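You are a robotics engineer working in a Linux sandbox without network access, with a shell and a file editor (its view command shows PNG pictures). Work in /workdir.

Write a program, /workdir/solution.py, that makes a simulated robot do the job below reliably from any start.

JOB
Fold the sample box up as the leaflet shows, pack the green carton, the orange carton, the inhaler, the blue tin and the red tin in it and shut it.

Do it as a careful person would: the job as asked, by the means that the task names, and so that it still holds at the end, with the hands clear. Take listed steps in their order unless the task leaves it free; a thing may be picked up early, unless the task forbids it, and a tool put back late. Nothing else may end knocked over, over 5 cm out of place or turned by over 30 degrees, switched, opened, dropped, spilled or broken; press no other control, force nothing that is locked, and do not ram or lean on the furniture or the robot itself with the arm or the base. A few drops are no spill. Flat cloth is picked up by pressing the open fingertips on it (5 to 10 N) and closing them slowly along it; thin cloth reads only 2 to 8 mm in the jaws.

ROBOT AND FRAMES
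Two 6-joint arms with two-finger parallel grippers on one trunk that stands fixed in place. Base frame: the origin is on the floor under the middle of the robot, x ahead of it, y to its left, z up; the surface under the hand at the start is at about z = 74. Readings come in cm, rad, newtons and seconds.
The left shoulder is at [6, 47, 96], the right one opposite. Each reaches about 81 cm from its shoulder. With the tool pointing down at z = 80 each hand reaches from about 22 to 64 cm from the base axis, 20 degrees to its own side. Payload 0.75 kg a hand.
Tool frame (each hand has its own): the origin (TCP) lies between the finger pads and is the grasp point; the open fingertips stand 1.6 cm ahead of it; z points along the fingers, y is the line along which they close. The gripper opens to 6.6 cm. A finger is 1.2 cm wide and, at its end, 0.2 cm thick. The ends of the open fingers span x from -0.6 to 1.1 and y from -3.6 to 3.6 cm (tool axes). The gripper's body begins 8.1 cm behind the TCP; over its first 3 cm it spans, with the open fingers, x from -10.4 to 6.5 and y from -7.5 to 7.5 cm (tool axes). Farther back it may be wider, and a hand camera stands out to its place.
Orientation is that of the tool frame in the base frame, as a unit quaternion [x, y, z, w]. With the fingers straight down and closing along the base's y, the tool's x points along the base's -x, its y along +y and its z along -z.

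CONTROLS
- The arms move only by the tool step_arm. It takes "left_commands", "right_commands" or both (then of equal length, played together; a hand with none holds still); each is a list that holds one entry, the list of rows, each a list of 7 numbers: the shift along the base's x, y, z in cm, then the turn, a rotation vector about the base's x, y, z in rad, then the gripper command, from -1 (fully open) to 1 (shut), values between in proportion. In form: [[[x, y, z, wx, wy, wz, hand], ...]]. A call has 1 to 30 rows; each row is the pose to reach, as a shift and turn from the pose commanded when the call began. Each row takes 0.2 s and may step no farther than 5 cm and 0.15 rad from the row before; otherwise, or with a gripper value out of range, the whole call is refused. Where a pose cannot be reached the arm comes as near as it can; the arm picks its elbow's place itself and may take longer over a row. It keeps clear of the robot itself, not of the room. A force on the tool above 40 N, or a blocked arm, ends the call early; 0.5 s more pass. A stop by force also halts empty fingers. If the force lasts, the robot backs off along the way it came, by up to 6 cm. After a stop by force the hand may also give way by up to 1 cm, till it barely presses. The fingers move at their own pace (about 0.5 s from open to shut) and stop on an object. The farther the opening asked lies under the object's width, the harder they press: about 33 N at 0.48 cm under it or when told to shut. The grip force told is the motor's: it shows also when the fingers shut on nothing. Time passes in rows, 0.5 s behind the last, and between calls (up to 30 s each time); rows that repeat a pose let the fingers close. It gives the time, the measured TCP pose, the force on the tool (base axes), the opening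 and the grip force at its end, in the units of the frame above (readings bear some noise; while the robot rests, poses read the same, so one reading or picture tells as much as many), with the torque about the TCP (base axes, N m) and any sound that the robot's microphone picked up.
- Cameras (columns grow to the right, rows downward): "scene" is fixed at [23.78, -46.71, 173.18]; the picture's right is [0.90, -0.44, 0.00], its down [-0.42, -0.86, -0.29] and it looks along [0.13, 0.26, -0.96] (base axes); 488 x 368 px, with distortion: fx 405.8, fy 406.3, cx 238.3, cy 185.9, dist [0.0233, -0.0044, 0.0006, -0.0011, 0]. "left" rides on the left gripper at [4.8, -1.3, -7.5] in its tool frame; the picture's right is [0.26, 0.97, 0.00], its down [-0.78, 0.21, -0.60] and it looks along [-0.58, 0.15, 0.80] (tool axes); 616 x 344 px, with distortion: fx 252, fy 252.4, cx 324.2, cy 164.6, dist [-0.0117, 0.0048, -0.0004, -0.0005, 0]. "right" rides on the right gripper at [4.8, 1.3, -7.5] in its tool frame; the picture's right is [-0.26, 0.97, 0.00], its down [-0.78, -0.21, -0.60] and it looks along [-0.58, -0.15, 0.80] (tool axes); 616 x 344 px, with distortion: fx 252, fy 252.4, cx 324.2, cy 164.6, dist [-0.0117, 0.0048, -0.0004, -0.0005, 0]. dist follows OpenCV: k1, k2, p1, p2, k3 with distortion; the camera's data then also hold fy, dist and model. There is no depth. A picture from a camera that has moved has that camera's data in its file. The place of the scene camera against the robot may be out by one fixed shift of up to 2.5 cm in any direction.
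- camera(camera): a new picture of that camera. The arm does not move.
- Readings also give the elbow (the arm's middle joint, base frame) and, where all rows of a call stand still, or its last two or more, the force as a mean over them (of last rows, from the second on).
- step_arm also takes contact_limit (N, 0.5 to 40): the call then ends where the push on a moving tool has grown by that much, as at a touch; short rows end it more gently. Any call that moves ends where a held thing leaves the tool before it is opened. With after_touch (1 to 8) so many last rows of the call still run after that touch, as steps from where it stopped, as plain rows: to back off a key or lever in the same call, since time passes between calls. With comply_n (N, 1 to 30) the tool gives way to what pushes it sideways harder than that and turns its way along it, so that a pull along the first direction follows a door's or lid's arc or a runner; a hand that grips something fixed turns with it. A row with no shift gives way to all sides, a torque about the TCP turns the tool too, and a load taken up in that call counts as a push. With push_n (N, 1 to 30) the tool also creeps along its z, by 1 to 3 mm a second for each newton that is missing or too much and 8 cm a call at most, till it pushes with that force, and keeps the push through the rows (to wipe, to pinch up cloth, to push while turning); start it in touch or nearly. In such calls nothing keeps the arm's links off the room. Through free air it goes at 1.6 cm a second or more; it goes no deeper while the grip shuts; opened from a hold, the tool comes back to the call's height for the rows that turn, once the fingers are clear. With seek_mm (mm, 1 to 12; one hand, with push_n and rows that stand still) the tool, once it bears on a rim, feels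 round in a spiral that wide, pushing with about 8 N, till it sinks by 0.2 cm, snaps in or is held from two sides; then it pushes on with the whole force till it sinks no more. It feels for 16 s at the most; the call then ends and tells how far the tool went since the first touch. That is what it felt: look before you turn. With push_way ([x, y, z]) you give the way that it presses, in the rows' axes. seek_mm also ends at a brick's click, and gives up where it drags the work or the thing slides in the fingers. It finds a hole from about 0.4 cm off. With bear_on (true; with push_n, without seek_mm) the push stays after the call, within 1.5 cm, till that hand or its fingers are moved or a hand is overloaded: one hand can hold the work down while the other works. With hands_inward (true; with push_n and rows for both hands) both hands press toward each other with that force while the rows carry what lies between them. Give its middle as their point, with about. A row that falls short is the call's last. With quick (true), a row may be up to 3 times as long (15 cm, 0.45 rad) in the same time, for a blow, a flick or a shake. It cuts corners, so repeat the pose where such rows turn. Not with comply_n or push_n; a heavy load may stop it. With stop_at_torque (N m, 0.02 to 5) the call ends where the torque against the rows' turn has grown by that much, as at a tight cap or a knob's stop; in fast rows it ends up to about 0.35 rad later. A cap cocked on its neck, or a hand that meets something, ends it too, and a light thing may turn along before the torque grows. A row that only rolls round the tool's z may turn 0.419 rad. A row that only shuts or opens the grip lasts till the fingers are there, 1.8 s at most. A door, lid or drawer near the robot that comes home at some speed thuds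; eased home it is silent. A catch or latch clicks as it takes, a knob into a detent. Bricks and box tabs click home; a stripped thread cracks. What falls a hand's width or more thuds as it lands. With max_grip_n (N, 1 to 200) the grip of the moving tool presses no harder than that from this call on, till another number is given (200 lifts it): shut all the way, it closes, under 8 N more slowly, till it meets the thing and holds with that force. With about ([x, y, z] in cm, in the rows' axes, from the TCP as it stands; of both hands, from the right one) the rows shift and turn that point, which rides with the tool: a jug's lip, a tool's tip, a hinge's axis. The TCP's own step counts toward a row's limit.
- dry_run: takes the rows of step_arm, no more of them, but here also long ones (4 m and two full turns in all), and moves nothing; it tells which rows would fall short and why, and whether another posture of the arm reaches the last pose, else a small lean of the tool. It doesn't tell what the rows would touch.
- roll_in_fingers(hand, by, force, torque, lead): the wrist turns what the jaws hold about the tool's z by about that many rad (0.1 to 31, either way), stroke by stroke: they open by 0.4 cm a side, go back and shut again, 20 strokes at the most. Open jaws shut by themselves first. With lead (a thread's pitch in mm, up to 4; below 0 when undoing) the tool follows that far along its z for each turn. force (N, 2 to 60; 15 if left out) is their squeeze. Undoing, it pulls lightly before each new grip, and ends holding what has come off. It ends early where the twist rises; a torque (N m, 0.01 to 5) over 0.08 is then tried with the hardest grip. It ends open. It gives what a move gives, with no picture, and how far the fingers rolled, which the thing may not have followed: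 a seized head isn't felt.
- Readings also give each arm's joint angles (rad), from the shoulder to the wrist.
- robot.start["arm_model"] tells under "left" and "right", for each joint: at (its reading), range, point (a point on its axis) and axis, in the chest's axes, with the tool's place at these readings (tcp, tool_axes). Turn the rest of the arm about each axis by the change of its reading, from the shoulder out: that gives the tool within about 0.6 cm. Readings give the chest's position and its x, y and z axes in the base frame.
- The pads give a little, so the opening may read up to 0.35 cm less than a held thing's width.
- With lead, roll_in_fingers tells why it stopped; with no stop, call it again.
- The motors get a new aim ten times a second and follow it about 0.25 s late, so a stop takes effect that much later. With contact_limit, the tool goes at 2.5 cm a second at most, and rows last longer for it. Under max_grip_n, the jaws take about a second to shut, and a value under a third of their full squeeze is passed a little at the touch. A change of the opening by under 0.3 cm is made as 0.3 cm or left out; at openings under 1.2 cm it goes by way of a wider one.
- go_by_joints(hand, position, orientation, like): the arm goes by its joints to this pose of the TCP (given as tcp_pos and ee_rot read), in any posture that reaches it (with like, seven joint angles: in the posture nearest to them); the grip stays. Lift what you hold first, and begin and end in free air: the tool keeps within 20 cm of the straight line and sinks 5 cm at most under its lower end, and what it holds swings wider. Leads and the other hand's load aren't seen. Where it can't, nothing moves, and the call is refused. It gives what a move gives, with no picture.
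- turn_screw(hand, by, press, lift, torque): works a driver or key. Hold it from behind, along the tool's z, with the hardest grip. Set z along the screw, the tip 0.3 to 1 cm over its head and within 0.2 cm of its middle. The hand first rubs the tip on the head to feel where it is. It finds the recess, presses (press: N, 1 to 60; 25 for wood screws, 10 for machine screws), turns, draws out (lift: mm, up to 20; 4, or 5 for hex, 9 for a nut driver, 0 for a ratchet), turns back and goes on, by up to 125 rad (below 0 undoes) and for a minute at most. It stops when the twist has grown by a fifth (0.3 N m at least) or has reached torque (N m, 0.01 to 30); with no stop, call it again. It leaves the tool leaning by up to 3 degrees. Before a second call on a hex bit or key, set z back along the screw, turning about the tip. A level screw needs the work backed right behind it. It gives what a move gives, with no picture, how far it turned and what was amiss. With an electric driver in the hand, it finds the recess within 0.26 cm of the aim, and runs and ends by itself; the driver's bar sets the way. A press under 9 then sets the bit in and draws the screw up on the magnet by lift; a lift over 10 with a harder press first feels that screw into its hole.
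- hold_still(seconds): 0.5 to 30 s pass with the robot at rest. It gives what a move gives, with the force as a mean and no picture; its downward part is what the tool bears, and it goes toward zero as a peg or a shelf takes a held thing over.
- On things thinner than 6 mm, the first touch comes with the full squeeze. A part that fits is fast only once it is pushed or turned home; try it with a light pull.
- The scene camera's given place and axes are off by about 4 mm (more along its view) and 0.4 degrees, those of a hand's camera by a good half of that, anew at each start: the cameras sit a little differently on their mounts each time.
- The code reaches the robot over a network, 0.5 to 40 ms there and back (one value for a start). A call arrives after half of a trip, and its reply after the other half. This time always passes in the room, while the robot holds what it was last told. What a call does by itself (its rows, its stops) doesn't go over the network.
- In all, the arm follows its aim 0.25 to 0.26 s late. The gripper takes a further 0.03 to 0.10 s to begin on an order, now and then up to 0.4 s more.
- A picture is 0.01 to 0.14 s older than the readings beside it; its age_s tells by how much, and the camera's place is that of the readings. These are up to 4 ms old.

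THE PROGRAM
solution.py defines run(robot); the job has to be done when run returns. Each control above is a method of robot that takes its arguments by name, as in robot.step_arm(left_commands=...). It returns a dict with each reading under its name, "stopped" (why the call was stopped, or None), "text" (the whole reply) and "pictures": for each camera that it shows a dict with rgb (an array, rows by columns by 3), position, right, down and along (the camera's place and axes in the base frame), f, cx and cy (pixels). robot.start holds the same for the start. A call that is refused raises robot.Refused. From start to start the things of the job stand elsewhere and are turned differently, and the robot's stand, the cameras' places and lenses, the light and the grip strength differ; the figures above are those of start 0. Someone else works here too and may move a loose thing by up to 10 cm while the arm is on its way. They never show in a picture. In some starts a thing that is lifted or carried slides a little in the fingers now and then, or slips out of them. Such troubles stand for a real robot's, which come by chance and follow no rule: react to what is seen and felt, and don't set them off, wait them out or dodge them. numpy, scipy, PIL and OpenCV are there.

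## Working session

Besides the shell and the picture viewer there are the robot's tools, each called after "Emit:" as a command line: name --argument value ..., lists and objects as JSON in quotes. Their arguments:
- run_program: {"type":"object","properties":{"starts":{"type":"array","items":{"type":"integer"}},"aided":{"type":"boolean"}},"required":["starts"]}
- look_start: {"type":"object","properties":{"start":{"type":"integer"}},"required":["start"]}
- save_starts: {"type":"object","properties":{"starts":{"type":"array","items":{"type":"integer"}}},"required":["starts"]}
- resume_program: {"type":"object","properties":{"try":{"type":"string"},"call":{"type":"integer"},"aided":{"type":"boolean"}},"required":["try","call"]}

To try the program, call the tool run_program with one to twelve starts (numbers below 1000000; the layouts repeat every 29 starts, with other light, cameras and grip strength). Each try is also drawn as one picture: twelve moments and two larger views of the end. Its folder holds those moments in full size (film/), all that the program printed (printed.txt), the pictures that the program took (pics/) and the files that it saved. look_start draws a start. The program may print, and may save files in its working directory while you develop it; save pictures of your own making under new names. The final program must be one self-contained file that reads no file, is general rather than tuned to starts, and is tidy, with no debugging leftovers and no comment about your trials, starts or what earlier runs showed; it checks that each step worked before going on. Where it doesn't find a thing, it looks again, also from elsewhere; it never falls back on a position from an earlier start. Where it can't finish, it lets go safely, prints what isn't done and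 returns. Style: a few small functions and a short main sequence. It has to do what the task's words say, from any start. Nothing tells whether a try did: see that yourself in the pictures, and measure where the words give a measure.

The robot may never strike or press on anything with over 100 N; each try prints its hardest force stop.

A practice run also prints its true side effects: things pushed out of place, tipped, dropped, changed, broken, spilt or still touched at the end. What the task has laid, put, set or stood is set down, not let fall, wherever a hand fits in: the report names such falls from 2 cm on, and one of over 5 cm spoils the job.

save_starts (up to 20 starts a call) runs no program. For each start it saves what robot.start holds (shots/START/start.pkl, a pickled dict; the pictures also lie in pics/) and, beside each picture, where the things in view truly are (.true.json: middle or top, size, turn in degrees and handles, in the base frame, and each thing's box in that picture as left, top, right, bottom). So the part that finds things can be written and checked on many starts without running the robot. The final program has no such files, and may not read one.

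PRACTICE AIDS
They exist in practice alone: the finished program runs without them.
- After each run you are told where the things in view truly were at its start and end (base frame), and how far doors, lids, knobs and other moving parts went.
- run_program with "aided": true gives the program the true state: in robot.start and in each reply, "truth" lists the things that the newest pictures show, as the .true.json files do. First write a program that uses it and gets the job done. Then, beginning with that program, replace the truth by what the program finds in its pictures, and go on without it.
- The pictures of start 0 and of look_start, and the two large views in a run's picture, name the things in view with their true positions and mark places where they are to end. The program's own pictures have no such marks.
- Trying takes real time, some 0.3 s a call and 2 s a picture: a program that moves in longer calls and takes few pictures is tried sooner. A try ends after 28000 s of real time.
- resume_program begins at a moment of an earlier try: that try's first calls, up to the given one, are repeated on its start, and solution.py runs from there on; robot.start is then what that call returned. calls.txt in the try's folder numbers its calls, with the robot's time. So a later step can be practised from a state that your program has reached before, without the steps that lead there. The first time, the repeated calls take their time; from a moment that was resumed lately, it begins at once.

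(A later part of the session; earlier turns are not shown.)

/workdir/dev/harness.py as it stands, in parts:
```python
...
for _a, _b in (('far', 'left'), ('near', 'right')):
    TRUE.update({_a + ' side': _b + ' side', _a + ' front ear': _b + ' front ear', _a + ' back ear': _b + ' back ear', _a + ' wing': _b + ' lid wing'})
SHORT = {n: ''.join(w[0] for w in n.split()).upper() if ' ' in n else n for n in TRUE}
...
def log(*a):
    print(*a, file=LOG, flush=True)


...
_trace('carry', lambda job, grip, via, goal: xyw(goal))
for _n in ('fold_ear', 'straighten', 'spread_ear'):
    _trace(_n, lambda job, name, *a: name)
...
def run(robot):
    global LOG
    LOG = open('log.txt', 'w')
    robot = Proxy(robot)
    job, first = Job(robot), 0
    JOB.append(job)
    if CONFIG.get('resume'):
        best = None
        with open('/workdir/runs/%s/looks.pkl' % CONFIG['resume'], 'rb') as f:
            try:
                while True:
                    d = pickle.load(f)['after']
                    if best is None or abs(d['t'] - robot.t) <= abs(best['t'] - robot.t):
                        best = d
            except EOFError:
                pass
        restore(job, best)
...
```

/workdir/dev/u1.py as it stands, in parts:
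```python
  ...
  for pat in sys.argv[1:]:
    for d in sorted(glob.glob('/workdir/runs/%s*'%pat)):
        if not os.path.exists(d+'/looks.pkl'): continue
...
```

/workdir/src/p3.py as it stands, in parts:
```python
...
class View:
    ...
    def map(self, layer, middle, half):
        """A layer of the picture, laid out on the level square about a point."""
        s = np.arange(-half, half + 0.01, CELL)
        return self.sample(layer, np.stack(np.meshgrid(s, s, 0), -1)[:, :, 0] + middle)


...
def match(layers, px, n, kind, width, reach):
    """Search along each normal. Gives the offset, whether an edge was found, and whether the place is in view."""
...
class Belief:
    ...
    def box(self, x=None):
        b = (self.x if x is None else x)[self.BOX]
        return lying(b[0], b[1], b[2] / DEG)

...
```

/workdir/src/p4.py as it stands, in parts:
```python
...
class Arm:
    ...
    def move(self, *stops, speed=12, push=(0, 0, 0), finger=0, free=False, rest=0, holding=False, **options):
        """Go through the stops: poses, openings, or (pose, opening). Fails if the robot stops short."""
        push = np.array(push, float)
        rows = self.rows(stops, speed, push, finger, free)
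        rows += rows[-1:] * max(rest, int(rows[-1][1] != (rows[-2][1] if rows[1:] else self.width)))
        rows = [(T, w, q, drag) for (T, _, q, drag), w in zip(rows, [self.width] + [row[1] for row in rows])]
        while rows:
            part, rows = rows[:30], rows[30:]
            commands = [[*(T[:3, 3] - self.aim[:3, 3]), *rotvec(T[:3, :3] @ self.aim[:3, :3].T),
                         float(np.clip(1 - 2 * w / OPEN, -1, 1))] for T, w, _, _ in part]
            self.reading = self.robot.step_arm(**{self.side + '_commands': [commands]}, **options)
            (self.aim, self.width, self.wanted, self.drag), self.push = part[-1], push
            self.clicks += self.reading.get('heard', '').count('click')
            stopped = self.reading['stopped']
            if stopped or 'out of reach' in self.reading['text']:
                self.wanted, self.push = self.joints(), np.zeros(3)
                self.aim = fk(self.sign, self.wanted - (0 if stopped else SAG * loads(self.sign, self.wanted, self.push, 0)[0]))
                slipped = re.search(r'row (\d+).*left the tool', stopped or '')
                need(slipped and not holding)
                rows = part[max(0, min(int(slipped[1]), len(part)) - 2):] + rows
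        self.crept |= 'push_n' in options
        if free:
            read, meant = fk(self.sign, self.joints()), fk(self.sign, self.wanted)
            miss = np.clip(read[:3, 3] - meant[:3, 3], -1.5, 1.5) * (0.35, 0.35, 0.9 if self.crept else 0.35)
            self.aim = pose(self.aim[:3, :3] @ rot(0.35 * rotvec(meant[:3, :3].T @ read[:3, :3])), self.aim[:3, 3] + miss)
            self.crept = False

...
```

```bash
cd /workdir; cat > dev/lg.py <<'EOF'
"""lg.py RUN [t0 [t1]] : compact log"""
import sys,re,glob
t0=float(sys.argv[2]) if sys.argv[2:] else 0; t1=float(sys.argv[3]) if sys.argv[3:] else 1e9
for d in sorted(glob.glob('/workdir/runs/%s*'%sys.argv[1]) if '_' not in sys.argv[1] else ['/workdir/runs/'+sys.argv[1]]):
    print('\n#####',d.split('/')[-1],end=''); old={}; box=None; t=0
    for l in open(d+'/log.txt'):
        l=l.rstrip(); out=''
        m=re.match(r'look (\S+) \((.*?)\) off \((.*?)\)(.*)\| (.*)',l)
        if m:
            t=float(m[1]); b=list(map(float,m[2].split())); off=list(map(float,m[3].split())); ch=[]
            for a in m[4].split():
                k,v=a.split('='); x=float(re.match(r'-?\d+',v)[0]); e=re.search(r'\((.*)\)',v)
                if abs(x-old.get(k,0))>4 or '*' in v: ch.append('%s=%d%s'%(k,x,'(%s)'%e[1] if e and abs(float(e[1]))>5 else '')); old[k]=x
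            out=' '+' '.join(ch)
            if box is None or abs(b[0]-box[0])+abs(b[1]-box[1])>3 or abs(b[2]-box[2])>6: out+=' @%.0f,%.0f,%.0f'%tuple(b); box=b
            if abs(off[0])>1.2 or abs(off[1])>1.2 or abs(off[2])>2: out+=' OFF(%s)'%m[3]
            if 'again' in m[5] or float(m[5][:4])<0.6: out+=' share '+m[5]
            out+=' t%.0f;'%t
        elif l.startswith('=='): t=float(l.split()[-1]); out='\n'+l
        elif l.startswith('> stroke'): out=' s'+'+-'[' -1' in l[:16]]
        elif l.startswith('> bend'): out=' B'
        elif l.startswith('>'): out=' '+re.sub(r'np\.\w+\((.*?)\)',r'\1',l[2:]).replace('fold_ear','E').replace('far ','f').replace('near ','n').replace('front ear','f').replace('back ear','b')
        elif l.startswith('   !'):
            m=re.match(r'   ! (\S+) (.*?)< (.*)',l); t=float(m[1]); w=m[2]
            if 'left the tool' in w and 'pack' not in m[3] and 'act' not in m[3]: continue
            out=' !%s[%s %s]'%(m[1],re.sub(r'row \d+ \((.)\w+ hand\): the ',r'\1 ',w).strip()[:90],m[3].split()[-1])
        elif l.startswith('leaflet') or l.startswith('cpu'): continue
        elif l.startswith('  RESCUE'): out=' R:'+l[9:]
        elif l.startswith('  locate'): t=float(l.split()[1]); out='\n  '+l[9:]
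        else: out=' '+l.strip()[:200] if l.startswith('  ') else '\n'+l[:200]
        if t0<=t<=t1: print(out,end='')
print()
EOF
python dev/lg.py 080
```

```text
##### 080_start0
== find the things 0
== fold the walls 60 s+ FS=14 @42,-27,6 t85; s+ FS=32 t103; s+ FS=69 t121; B FS=82 FFE=-12 FBE=-12 @40,-29,7 t142; s-  t164; carry (41.0 -27.0 10.0)  t177; s-  t196; s- NS=26 @42,-27,10 t215; s- NS=37 t233; s- NS=60 t252; s- NS=70 t269; B NS=80 NFE=-10 NBE=-10 t290; E ff FS=76 FFE=64 t315; E fb FBE=68 t338; E nb NS=74 NBE=67 @40,-28,18 t362; straighten nside NS=80 t374; E nf NS=75 NFE=73 t399; straighten nside NS=80 t412; s- top=11 t432; s- top=18 t450; s- top=25 t468; s- top=32 inner=5 @41,-30,15 t486; s- top=57 t504; s- top=74(+7) t521; s-  @41,-34,17 t540; s- front=20 t560; s- front=34 FS=71 NS=73 t577; s- front=49 top=63 FFE=75(-11) t595; R:far front ear
== lock the front wall 595 carry (31.0 -13.5 -10.0) FS=81 @31,-14,-10 t611;  t618; bear_on roll_over squeeze_home front=90 top=70 inner=105(-83) FS=89 FFE=90(-9) FBE=67(+19) NS=89(+8) NFE=90(-16) t695; R:inner R:far back ear R:near front ear FFE=90(-9) t705; bear_on roll_over squeeze_home !748.7[l force at 40 N squeeze_home] FAILED in squeeze_home a move was stopped !752.1[l force at 40 N release] !755.8[l force at 40 N release] !758.9[left reach: row 3 (row 3: the arm is stretched; short by 1.1 cm and 0.017 rad) release] front=50 top=48(+29) inner=61(-33) FS=82 FFE=80 NS=82(+12) NFE=80(+9) t763; R:top R:inner R:near side R:near front ear !767.6[left reach: row 1 (row 1: the arm is stretched; short by 1.2 cm and 0.0 rad) act] top=48(+21) inner=61(-22) t768; R:top R:inner  t774; bear_on roll_over squeeze_home !834.9[heard: click, click squeeze_home] front=90 top=81 inner=98 FS=89 FFE=90 NS=89 NFE=90 t845;
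== crease the lid 845 carry (46.0 -16.5 -10.0)  @46,-16,-10 t859; s+  t880; s+ flap=5 t899; s+ flap=31 t919; s+ flap=58 t936; s+ FW=29 t958; s+ FW=74 t976; B FW=96 @44,-18,-16 t996; carry (46.0 -16.5 -10.0)  @46,-17,-10 t1008; s-  t1027; s-  t1046; s-  t1066; s- NW=20 t1085; carry (46.0 -16.5 -10.0)  t1097; s- NW=37 t1114; s- NW=64 t1131; B NW=90 t1152;
== raise the lid 1152 spread_ear 1 FBE=84 t1169; spread_ear -1 NBE=88 t1184; carry (31.0 -12.0 0.0)  @31,-12,0 t1198; bear_on !1238.2[left reach: row 2 (row 2: the arm would meet the other arm; short by 2.1 cm and 0.0 rad) park] !1241.7[left reach: row 1 (row 1: the arm would meet the other arm; short by 3.3 cm and 0.017 rad) park]
STOPPED a move was stopped 1242 File "solution.py", line 25, in need
##### 080_start11
== find the things 0
== fold the walls 61 s+ FS=17 @34,-23,-7 t86; s+ FS=33 t103; s+ FS=68 t122; B !136.0[r force at 40 N bend_over] FS=79 FFE=-9 FBE=-9 @32,-23,-5 t141; carry (41.0 -22.5 -5.0)  @42,-23,-5 t154; s- NS=14 t177; s- NS=29 t194; s- NS=55 t212; s- NS=69 t229; B NS=78 NFE=-9 NBE=-9 t249; E ff FS=74 FFE=67 t274; straighten fside FS=79 t286; E fb FS=74 FBE=70 t314; straighten fside FS=79 t325; E nb NBE=66 @42,-23,3 t350; straighten nside  t361; E nf !377.6[r held thing left the tool act] !378.4[r held thing left the tool act] NFE=68 @41,-24,-12 t387; straighten nside  t399; s- top=13 t420; s- top=21 t437; s- top=30(+9) inner=2(-10) t454; R:inner s- top=61 @41,-28,-10 t472; s- top=77 t489; s- front=20 t508; s- front=35 FS=71 NS=71 @40,-30,-9 t525; s- front=46 top=66 FFE=72 t542;
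== lock the front wall 542 carry (34.0 -12.0 -10.0) front=41 FS=78 @35,-12,-10 t559;  t566; bear_on roll_over !599.3[l force at 40 N roll_over] FAILED in roll_over a move was stopped front=52(-6) inner=14(+7) FFE=78(-9) NS=78 NFE=78(-8) t606; R:far front ear NFE=78(-8) t614; bear_on roll_over !651.6[l force at 40 N roll_over] FAILED in roll_over a move was stopped top=60(+9) inner=33(-6) t658; R:top  t665; bear_on roll_over squeeze_home !725.8[heard: click, click squeeze_home] front=90 top=82 inner=97 FS=89 FFE=90 NS=89 NFE=90 t736;
== crease the lid 736 s+ flap=24 t757; s+ flap=38 t774; s+ flap=55 t791; s+  t813; s+ FW=18 t831; s+ FW=44 t848; s+ FW=49 @34,-12,-21 t865; carry (46.0 -12.0 -20.0)  @46,-12,-20 t878; s+ FW=81 t895; B FW=91 t914; s-  t934; carry (45.0 -12.0 -15.0)  t947; s- NW=30 t966; s- NW=68 t983; B NW=87 @46,-12,-9 t1004; B NW=96 t1024;
== raise the lid 1024 spread_ear 1 FBE=85 t1041; spread_ear -1 NBE=86 t1057; carry (31.0 -12.0 0.0)  @31,-12,0 t1072; bear_on back=36 lid=32 t1119;
== pack the samples 1119
CRASH Traceback (most recent call last): File "solution.py", line 1789, in run step(job) ~~~~^^^^^ File "solution.py", line 1561, in pack_all pack(job, sample) ~~~~^^^^^^^^^^^^^ File "solution.py", line 1552, in pack job.attempts(5, f'the {sample.name} is not in the box', lambda: packed(job, sample), act) ~~~~~~~~~~~~^^^^^^^^^^^^^^^^^^^^^^^^^^^^^^^^^^^^^^^^^^^^^^^^^^^^^^^^^^^^^^^^^^^^^^^^^^^^^ File "solution.py", line 886, in attempts if done(): ~~~~^^ File "solution.py", line 1552, in <lambda> job.attempts(5, f'the {sample.name} is not in the box', lambda: packed(job, sample), act) ~~~~~~^^^^^^^^^^^^^ File "solution.py", line 1523, in packed P = at(inv(job.box()) @ job.seen[sample.name], sample.points) ~~~~~~~~^^^^^^^^^^^^^
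KeyError: 'green carton'

##### 080_start14
== find the things 0
== fold the walls 61 s+ FS=24 @26,-25,-9 t84; carry (30.0 -33.0 -8.9)  @30,-31,-13 t101; s+ FS=45 t122; s+ !135.9[r force at 47 N stroke] FAILED in stroke a move was stopped FS=67 FBE=0(+12) t139; R:far back ear s+ FS=74 @26,-31,-9 t158; carry (31.0 -31.5 -10.0)  @32,-32,-10 t169; B FS=81 t189; carry (37.0 -33.0 0.0)  @37,-33,-0 t201; s- NS=22 t220; s- NS=32 t238; s- NS=53 t256; s- NS=67 t274; B NS=78 NFE=-7 NBE=-7 t296; E ff carry (33.0 -33.0 0.0)  @34,-33,-0 t314; FFE=67 t337; E fb FBE=71 t359; E nb carry (36.0 -19.5 0.0)  @36,-19,-0 t373; NBE=67 t399; E nf carry (37.0 -33.0 0.0)  @37,-33,-0 t414; NFE=73 t436; straighten nside  t449; s-  t471; s- top=6(+13) inner=17(-16) t490; R:top R:inner s- top=8(+27) inner=48(-28) t507; R:top R:inner s- top=8(+19) inner=72(-20) @37,-36,-1 t524; R:top R:inner s- inner=77 @37,-39,-0 t543; s- !559.0[r force at 40 N stroke] FAILED in stroke a move was stopped top=8(+8) inner=81(-9) t563; s- front=20 top=9(+14) inner=81(-10) FS=73 @37,-42,1 t583; R:top R:inner s- front=34 NS=71 t600; s- front=48 top=9(-18) inner=65(+15) FFE=74(-9) @36,-45,2 t617; R:top R:inner
== lock the front wall 617 carry (32.0 -12.0 0.0) FS=80 FFE=77(-12) @33,-12,-0 t635; R:far front ear  t642; bear_on roll_over !671.6[l force at 40 N roll_over] FAILED in roll_over a move was stopped front=53(-8) top=7(+62) inner=82(-60) NS=78 NFE=79(-8) t678; R:top R:inner NFE=79(-8) t686; bear_on roll_over !721.7[l force at 40 N roll_over] FAILED in roll_over a move was stopped top=8(+62) inner=81(-60) t728; R:top R:inner  t737; bear_on roll_over squeeze_home top=28(+54) inner=79(+18) FS=79(+10) FFE=79(+11) NS=79(+11) NFE=79(+11) NBE=62 share 0.57 t801; R:top R:inner R:far side R:far front ear R:near side R:near front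 ear  t809; bear_on roll_over squeeze_home top=14(+58) inner=81(-57) @34,-13,-9 t879; R:top R:inner
STOPPED the front wall is not locked 879 File "solution.py", line 25, in need
##### 080_start18
== find the things 0
== fold the walls 62 s+ FS=11 @38,-8,-28 t86; s+ FS=23 t104; s+ FS=34 t121; s+ FS=71 t140; B FS=80 t160; carry (40.0 -21.0 -20.0)  @41,-21,-20 t173; s-  t192; s-  t210; s-  t229; s-  @38,-20,-18 t248; s-  t268; carry (40.0 -22.5 -20.0)  @40,-22,-20 t281; s-  t300; s-  t318; s-  t338; s-  @38,-22,-17 t357;
STOPPED the near side does not stand 357 File "solution.py", line 25, in need
##### 080_start21
== find the things 0
== fold the walls 62 s+ FS=15 @37,-22,-1 share 0.68 again t94; s+ FS=34 share 0.67 again t122; s+ FS=68 share 0.55 t142; B FS=81 FFE=-8 FBE=-8 @34,-22,1 share 0.56 t163; carry (42.0 -22.5 0.0)  @42,-23,-0 share 0.59 t177; s-  t197; s- NS=19 share 0.59 t217; s- NS=32 t235; s- NS=62 t253; s- NS=71 t270; B NS=79 NFE=-5 NBE=-5 t291; E ff FS=74 FFE=66 t316; straighten fside FS=81(-6) t328; E fb FS=75 FBE=71 @42,-24,7 t357; straighten fside FS=81 share 0.67 again t374; E nb NS=74 NBE=67 t398; straighten nside NS=79 t410; E nf NFE=71 t435; s- top=13(-6) t454; s- top=23 t474; s- top=29 t491; s- top=63 t510; s- top=76 t528; s- !530.9[r force at 40 N stroke] FAILED in stroke a move was stopped front=-1(-18) top=61(+10) @42,-27,8 t534; R:front R:top s- front=0(-21) top=25(+22) share 0.57 t554; R:front R:top s-  t575; s-  share 0.59 t594; s-  @42,-30,12 share 0.58 t614; s-  share 0.58 t633; s-  t652; s-  t672; s-  share 0.59 t692;
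STOPPED the front does not stand 692 File "solution.py", line 25, in need
##### 080_start25
== find the things 0
== fold the walls 63 carry (43.0 -21.0 21.4)  @42,-20,22 t81; s-  t100; s- NS=18 t119; s- NS=31 t137; s- NS=38 t154; s- NS=62 @40,-22,25 t172; s- NS=72 t190; B NS=81 NFE=-10 NBE=-10 t211; s+ FS=14 t232; s+ FS=27 @36,-22,19 t250; s+ FS=60 t267; s+ FS=76 t286; B FS=83 FFE=-6 FBE=-6 @34,-24,22 t305; E ff FS=76 FFE=66 t330; E fb FBE=72 t354; E nb carry (43.0 -18.0 25.0) FS=84 @44,-18,25 t368; NS=74 NBE=66 t392; straighten nside NS=81 t404; E nf NS=76 NFE=71 t428; straighten nside NS=81 t441; s- top=12 t461; s- top=21 t478; s- top=28 t495; s- top=34 t512; s- top=60 t530; s- top=72 t547; B  t567; s- top=78 @45,-22,25 t585; s- !600.2[r force at 40 N stroke] FAILED in stroke a move was stopped front=21 FS=76 t603; s- front=34 NS=73 t621; s- front=48 top=65 FFE=75(-10) t638; R:far front ear
== lock the front wall 638 carry (39.0 -7.5 15.0) NS=80 NFE=78(-9) @39,-8,14 t655; NFE=78(-9) t666; bear_on roll_over !696.4[l force at 40 N roll_over] FAILED in roll_over a move was stopped top=71 inner=17(+6) FS=83 FFE=81(-7) NFE=80(-11) t703; R:near front ear  t710; bear_on roll_over squeeze_home !757.2[heard: click, click squeeze_home] front=90 top=82 inner=97 FS=90 FFE=90 NS=89 NFE=90 t767;
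== crease the lid 767 s+  t789; s+  t807; s+ flap=31 t830; s+ flap=60 t848; s+ FW=18 t874; s+ FW=64 @38,-8,7 t891; B FW=97 t912; s-  t931; s- NW=24 t950; carry (40.0 -9.0 5.0)  t962; s- NW=39 t979; s- NW=64 t996; B NW=90(+23) t1017; R:near wing
== raise the lid 1017 spread_ear 1 FBE=84 t1033; spread_ear -1 NBE=88 t1048; carry (31.0 -12.0 0.0)  @31,-12,0 t1061; bear_on !1100.0[left reach: row 2 (row 2: the arm would meet the other arm; short by 2.5 cm and 0.0 rad) park] !1103.8[left reach: row 1 (row 1: the arm would meet the other arm; short by 3.8 cm and 0.017 rad) park]
STOPPED a move was stopped 1104 File "solution.py", line 25, in need
##### 080_start3
== find the things 0
== fold the walls 61 s+ FS=18 @34,-16,21 t86; s+ FS=36 t104; s+ FS=68 @32,-18,22 t122; B !138.2[r force at 40 N bend_over] FS=83 FFE=-24 FBE=-24 t144; carry (41.0 -24.0 5.0)  @41,-24,5 t157; s- NS=24 t176; s- NS=36 t194; s- NS=57 t212; s- NS=70 t230; B !244.3[r force at 41 N bend_over] NS=78 NFE=-10 NBE=-10 t250; E ff FS=76 FFE=63 FBE=-19 @41,-26,11 t276; E fb FBE=69 t301; E nb NS=70 NBE=70 t326; straighten nside NS=79 t338; E nf !354.9[r held thing left the tool act] NFE=72 @41,-26,5 t363; straighten nside  t376; s- top=8 t398; s- top=18 t417; s- top=25 t434; s- top=52(+7) @41,-29,6 t452; s- top=68(+9) inner=4(-10) t469; R:inner s- front=0(-23) top=23(+24) t488; R:front R:top s-  t509; s-  t528; s-  @40,-32,9 t549; s-  t570; s-  t590; s-  t611; s-  @40,-35,11 t632; s-  t653;
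STOPPED the front does not stand 653 File "solution.py", line 25, in need
##### 080_start5
== find the things 0
== fold the walls 62 s+ FS=17 @36,-15,7 t89; s+ FS=33 t107; s+ FS=70 t125; B FS=80 @33,-16,9 t146; carry (41.0 -18.0 5.0)  @41,-18,4 t159; s- NS=17 t178; s- NS=30 t195; s- NS=57 t212; s- NS=71 t229; B !243.1[r force at 42 N bend_over] NS=78 NFE=-8 NBE=-8 t248; E ff FFE=63 @41,-20,11 t275; E fb FBE=71 t299; E nb NBE=66 t323; straighten nside  t334; E nf !350.2[r held thing left the tool act] !351.0[r held thing left the tool act] NFE=74 t360; s- top=8 t380; s- top=19 t399; s-  t416; s- top=26 inner=5 t434; s- top=64 t451; B top=79 @41,-23,10 t471; s- front=16 t491; s- front=26 FS=73 NS=73 t508; s- front=39 top=73 t525;
== lock the front wall 525 carry (37.0 -9.0 10.0) front=30 FS=80 FFE=69 @37,-9,11 t540;  t548; bear_on roll_over !578.7[l force at 40 N roll_over] FAILED in roll_over a move was stopped front=51 inner=16(+8) FFE=79(-15) NS=78 t585; R:far front ear  t592; bear_on roll_over squeeze_home !665.2[heard: click, click squeeze_home] front=89 top=86 inner=93 FS=89 FFE=90 NS=89 NFE=90 t676;
== crease the lid 676 s+  t696; s+ flap=28 t715; s+ flap=57 t732; s+ FW=13 t759; s+ FW=38 @36,-10,3 t781; s+ FW=73 t799; B FW=97 t820; carry (40.0 -9.0 0.0)  @40,-9,-0 t832; s- NW=24 t850; s- NW=37 t867; s- NW=70 t884; B NW=92(+23) t904; R:near wing
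== raise the lid 904 spread_ear 1 FBE=82 t920; spread_ear -1 NBE=88 t935; carry (31.0 -12.0 0.0)  @31,-12,-0 t948; bear_on back=40 lid=28 FW=90 t998;
== pack the samples 998
CRASH Traceback (most recent call last): File "solution.py", line 1789, in run step(job) ~~~~^^^^^ File "solution.py", line 1561, in pack_all pack(job, sample) ~~~~^^^^^^^^^^^^^ File "solution.py", line 1552, in pack job.attempts(5, f'the {sample.name} is not in the box', lambda: packed(job, sample), act) ~~~~~~~~~~~~^^^^^^^^^^^^^^^^^^^^^^^^^^^^^^^^^^^^^^^^^^^^^^^^^^^^^^^^^^^^^^^^^^^^^^^^^^^^^ File "solution.py", line 886, in attempts if done(): ~~~~^^ File "solution.py", line 1552, in <lambda> job.attempts(5, f'the {sample.name} is not in the box', lambda: packed(job, sample), act) ~~~~~~^^^^^^^^^^^^^ File "solution.py", line 1523, in packed P = at(inv(job.box()) @ job.seen[sample.name], sample.points) ~~~~~~~~^^^^^^^^^^^^^
KeyError: 'green carton'
```

```bash
cd /workdir; ls; wc -l src/*.py; cat src/p1.py src/p2.py
```

```text
a.png
b.png
dev
m.png
pics
runs
s0.png
shots
solution.py
src
start0
stats.py
stats2.py
stats3.py
  137 src/p1.py
  115 src/p2.py
  346 src/p3.py
  182 src/p4.py
  225 src/p5.py
  165 src/p6.py
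  244 src/p7.py
  152 src/p8.py
   16 src/p9.py
 1582 total
"""Folds the sample box from its flat blank, packs the five samples and shuts it.

Lengths are in cm. The box frame has u across the box, v toward its front wall and z up from the table.
"""
import re
from contextlib import suppress
from itertools import product

import cv2
import numpy as np
from numpy.linalg import inv, norm
from scipy.spatial.transform import Rotation

X, Y, Z = np.eye(3)
DEG = np.pi / 180
TABLE = 74.0


class Failed(Exception):
    pass


def need(ok, what='a move was stopped'):
    if not ok:
        raise Failed(what)


# ---------------------------------------------------------------- geometry

def rot(v):
    return cv2.Rodrigues(np.asarray(v, float))[0]


def rotvec(R):
    return Rotation.from_matrix(R).as_rotvec()


def pose(R=np.eye(3), p=(0, 0, 0)):
    T = np.eye(4)
    T[:3, :3], T[:3, 3] = R, p
    return T


def twist(d):
    return pose(rot(d[:3]), d[3:])


def shift(*p):
    return pose(p=p)


def turn(axis, angle, point):
    """The motion that turns about a line."""
    R, point = rot(np.asarray(axis) * angle), np.asarray(point, float)
    return pose(R, point - R @ point)


def lying(x, y, yaw, z=TABLE):
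    """Level frames, one or many."""
    x, y, yaw = np.broadcast_arrays(x, y, yaw * DEG)
    c, s, o = np.cos(yaw), np.sin(yaw), np.zeros(x.shape)
    return np.stack([c, -s, o, x, s, c, o, y, o, o, o + 1, o + z, o, o, o, o + 1], -1).reshape(*x.shape, 4, 4)


def heading(T):
    return np.arctan2(T[..., 1, 0], T[..., 0, 0]) / DEG


def at(T, p):
    return np.asarray(p, float) @ np.swapaxes(T[..., :3, :3], -1, -2) + (T[..., None, :3, 3] if T.ndim > 2 else T[:3, 3])


def unit(v):
    return np.asarray(v, float) / norm(v)


def polar(degrees, r=1):
    return r * np.array([np.cos(degrees * DEG), np.sin(degrees * DEG)])


def between(A, B, f):
    return pose(rot(rotvec(B[:3, :3] @ A[:3, :3].T) * f) @ A[:3, :3], A[:3, 3] + (B[:3, 3] - A[:3, 3]) * f)


def fractions(count):
    count = max(1, int(np.ceil(count)))
    return np.arange(1, count + 1) / count


def lattice(*axes):
    return [a.ravel() for a in np.meshgrid(*axes, indexing='ij')]


def batched(function, items):
    return np.concatenate([function(items[k:k + 300]) for k in range(0, len(items), 300)])


# ---------------------------------------------------------------- arm kinematics (sign: right 1, left -1)

SIGN = {'right': 1, 'left': -1}
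LIMITS = np.array([[-3.05, -1.81, 0.035, -3.05, -1.83, -3.05], [3.05, 1.22, 3.1, 3.05, 2.19, 3.05]])
LINKS = ((0, 0, 0), (6, 0, 30), (0, 0, 30), (0, 0, 0), (0, 0, 0), (0, 0, 19.97))
MOUNT = {'right': twist([-0.448, -0.582, 1.759, 4.8, 1.3, -7.5]), 'left': twist([-0.544, -0.418, 1.264, 4.8, -1.3, -7.5])}


def chain(sign, q):
    """The frames behind each joint; the last is the tool's."""
    T, frames = shift(6, -47 * sign, 96), []
    for axis, angle, link in zip((Z * sign, Y, Y, Z * sign, Y, Z * sign), q, LINKS):
        R = rot(axis * angle)
        T = T @ pose(R, R @ link)
        frames.append(T)
    return frames


def fk(sign, q):
    return chain(sign, q)[-1]


def wrist(sign, T):
    """The wrist's place, from the shoulder."""
    return T[..., :3, 3] - LINKS[5][2] * T[..., :3, 2] - (6, -47 * sign, 96)


def ik(sign, T):
    """Joint angles for one pose or many, elbow up. Beyond its reach the arm is taken as stretched."""
    x, y, z = np.moveaxis(wrist(sign, T), -1, 0)
    upper, bend = np.hypot(6, 30), np.arctan2(6, 30)
    elbow = np.arccos(np.clip((x * x + y * y + z * z - upper ** 2 - 900) / (60 * upper), -1, 1))
    lift = np.arctan2(np.hypot(x, y), z) - np.arctan2(30 * np.sin(elbow), upper + 30 * np.cos(elbow))
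    waist = np.arctan2(y, x)
    c, s, C, S = np.cos(waist), np.sin(waist), np.cos(lift + elbow), np.sin(lift + elbow)
    M = np.stack([c * C, s * C, -S, -s, c, 0 * c, c * S, s * S, C], -1).reshape(*c.shape, 3, 3) @ T[..., :3, :3]
    roll, spin = np.arctan2(M[..., 1, 2], M[..., 0, 2]), np.arctan2(M[..., 2, 1], -M[..., 2, 0])
    return np.stack([waist * sign, lift - bend, elbow + bend, roll * sign, np.arccos(np.clip(M[..., 2, 2], -1, 1)), spin * sign], -1)


# ---------------------------------------------------------------- the box: u across, v toward the front wall, z up

CARD = 0.3


def _panels():
    """name: (parent, point on the crease, crease axis, outline of the flat blank)"""
    def both(*pts):
        return list(pts) + [(-u, v) for u, v in pts[::-1]]
    P = {'base': (None, (0, 0), X, both((9.15, -7.16), (9.15, 7.16))),
         'front': ('base', (0, 7.16), X, both((9.3, 7.16), (9.3, 12.06))),
         'top': ('front', (0, 12.06), X, both((8.86, 12.06), (8.86, 12.74))),
         'inner': ('top', (0, 12.74), X, both((8.86, 12.74), (8.57, 17.43))),
         'back': ('base', (0, -7.16), -X, both((9.15, -12.04), (9.15, -7.16))),
         'lid': ('back', (0, -12.04), -X, both((8.68, -25.36), (8.68, -12.04))),
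         'flap': ('lid', (0, -25.36), -X, both((7.0, -29.35), (8.17, -25.36)))}
    for s, n in ((1, 'far '), (-1, 'near ')):
        def one(*pts):
            return [(s * u, v) for u, v in pts][::s]
        P[n + 'side'] = ('base', (s * 9.15, 0), -s * Y, one((9.15, -6.83), (14.02, -6.83), (14.02, 6.83), (9.15, 6.83)))
        P[n + 'front ear'] = (n + 'side', (0, 6.83), X,
                              one((9.45, 6.83), (13.83, 6.83), (13.83, 10.8), (12.83, 12.79), (9.45, 12.79)))
        P[n + 'back ear'] = (n + 'side', (0, -6.83), -X,
                             one((9.45, -12.49), (12.83, -12.49), (13.83, -10.5), (13.83, -6.83), (9.45, -6.83)))
        P[n + 'wing'] = ('lid', (s * 8.68, 0), -s * Y, one((8.68, -24.65), (12.74, -23.07), (12.74, -17.2), (11.69, -15.15),
                                                          (10.42, -13.51), (9.6, -13.0), (8.68, -12.75)))
        P[n + 'tab'] = ('inner', (0, 17.43), X, one((3.35, 17.41), (6.75, 17.41), (6.65, 17.73), (3.45, 17.73)))
    return P


PANELS = _panels()
NAMES = list(PANELS)
OUTLINE, STEP, LINE = range(3)


def panel_frames(angles):
    """For each panel, the motion from the flat blank (its mid-plane at z = 0) into the box frame."""
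    F = []
    for (parent, point, axis, _), angle in zip(PANELS.values(), angles):
        F.append(F[NAMES.index(parent)] @ turn(axis, angle, (*point, 0)) if parent else shift(0, 0, CARD / 2))
    return np.array(F)


class Edges:
    """Points along the card's edges, creases and slots, and the faces that hide them."""

    def __init__(self):
        self.faces, self.slabs, rows = [], [], []
        self.moved_by = np.zeros((len(NAMES), len(NAMES)))
        for k, (name, (parent, point, axis, outline)) in enumerate(PANELS.items()):
            if parent:
                self.moved_by[k] = self.moved_by[NAMES.index(parent)]
                self.moved_by[k, k] = 1
            A = np.c_[np.array(outline), np.zeros(len(outline))]
            D = np.roll(A, -1, 0) - A
            N = np.cross(D / norm(D, axis=1)[:, None], Z)
            self.faces.append((np.r_[N, [Z, -Z]], np.r_[(N * A).sum(1), CARD / 2, CARD / 2]))
            self.slabs.append(np.r_[A + Z * CARD / 2, A - Z * CARD / 2])
            for a, d, n in zip(A, D, N):
                crease = parent not in (None, 'front', 'top', 'inner') and abs(n @ axis) + abs((a - (*point, 0)) @ n) < 0.01
                count = max(1, int(norm(d) / 0.6))
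                rows += [[k, *(a + d * (i + 0.5) / count + Z * up * CARD / 2), *unit(d), *n, up, crease and up > 0]
                         for i in range(count) for up in (1, -1)]
        rows += [[0, s * u, 6.45, 0.05, *X, *Y, 1, 2] for s in (1, -1) for u in np.linspace(3.8, 6.3, 5)]
        rows = np.array(rows)
        self.panel, self.point, self.along, self.out = rows[:, 0].astype(int), rows[:, 1:4], rows[:, 4:7], rows[:, 7:10]
        self.up, self.crease, self.slot = rows[:, 10], rows[:, 11] == 1, rows[:, 11] == 2

    def cast(self, F, eye, rays):
        depth = np.full(len(rays), np.inf)
        for T, (N, offset) in zip(F, self.faces):
            N = N @ T[:3, :3].T
            slope = rays @ N.T + 1e-12
            t = (offset - N @ (eye - T[:3, 3])) / slope
            enter, leave = np.where(slope < 0, t, 0).max(1), np.where(slope > 0, t, np.inf).min(1)
            depth = np.where(enter < leave, np.minimum(depth, enter), depth)
        return depth

    def visible(self, pic, C, angles):
        """The edges that a camera at C (box frame) sees: pixels, normals, kinds, widths and Jacobians."""
        F = panel_frames(angles)
        R = F[self.panel, :3, :3]
        P, along, out = (np.einsum('nij,nj->ni', R, v) for v in (self.point, self.along, self.out))
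        P += F[self.panel, :3, 3]
        eye, face = C[:3, 3], R[:, :, 2] * self.up[:, None]
        view = P - eye
        a, b, dist = (face * view).sum(1), (out * view).sum(1), norm(view, axis=1)
        line = (self.crease & (np.abs(angles[self.panel]) < 0.15) | self.slot) & (a < 0)
        q = view @ C[:3, :3]
        px = pixels(pic, q)
        i = np.flatnonzero((line | (a * b < 0) & ~self.slot) & (q[:, 2] > 2) & inside(pic, px, 4))
        i = i[self.cast(F, eye, view[i] / dist[i, None]) > dist[i] - np.where(self.slot[i], 0.35, 0.05)]
        side = np.cross(along[i], view[i])
        slant = norm(side, axis=1)
        side *= (np.sign(((out + face)[i] * side).sum(1)) / slant)[:, None]
        tangent, across, outward = (pixels(pic, q[i] + 0.05 * v @ C[:3, :3]) - px[i] for v in (along[i], out[i], side))
        n = tangent[:, ::-1] * (-1, 1)
        n *= (np.sign((n * outward).sum(1)) / norm(n, axis=1))[:, None]
        behind = np.array([self.cast(F, eye, view[i] / dist[i, None] + side * off)
                           for off in (1 / pic['f'], 3 / pic['f'] + 0.4 / dist[i, None])])
        step = (behind > dist[i] + 0.8).all(0) & np.isfinite(behind[0])
        kind = np.select([line[i], np.isinf(behind).all(0), step], [LINE, OUTLINE, STEP], -1)
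        width = np.where(kind == LINE, np.maximum(1, np.abs((across * n).sum(1)) * 2.9), 1)
        keep = (kind >= 0) & (slant > 0.25 * dist[i])
        i, n = i[keep], n[keep]
        g = pic['f'] / q[i, 2:] * np.c_[n, -(n * q[i, :2]).sum(1) / q[i, 2]]
        axes = np.array([T[:3, :3] @ p[2] for T, p in zip(F, PANELS.values())])
        points = np.array([at(T, (*p[1], 0)) for T, p in zip(F, PANELS.values())])
        by_angle = np.einsum('nkj,nj->nk', np.cross(axes, P[i, None] - points), g @ C[:3, :3].T) * self.moved_by[self.panel[i]]
        return px[i], n, kind[keep], width[keep], np.c_[np.cross(g, q[i]), -g], by_angle, self.panel[i]


EDGES = Edges()
```

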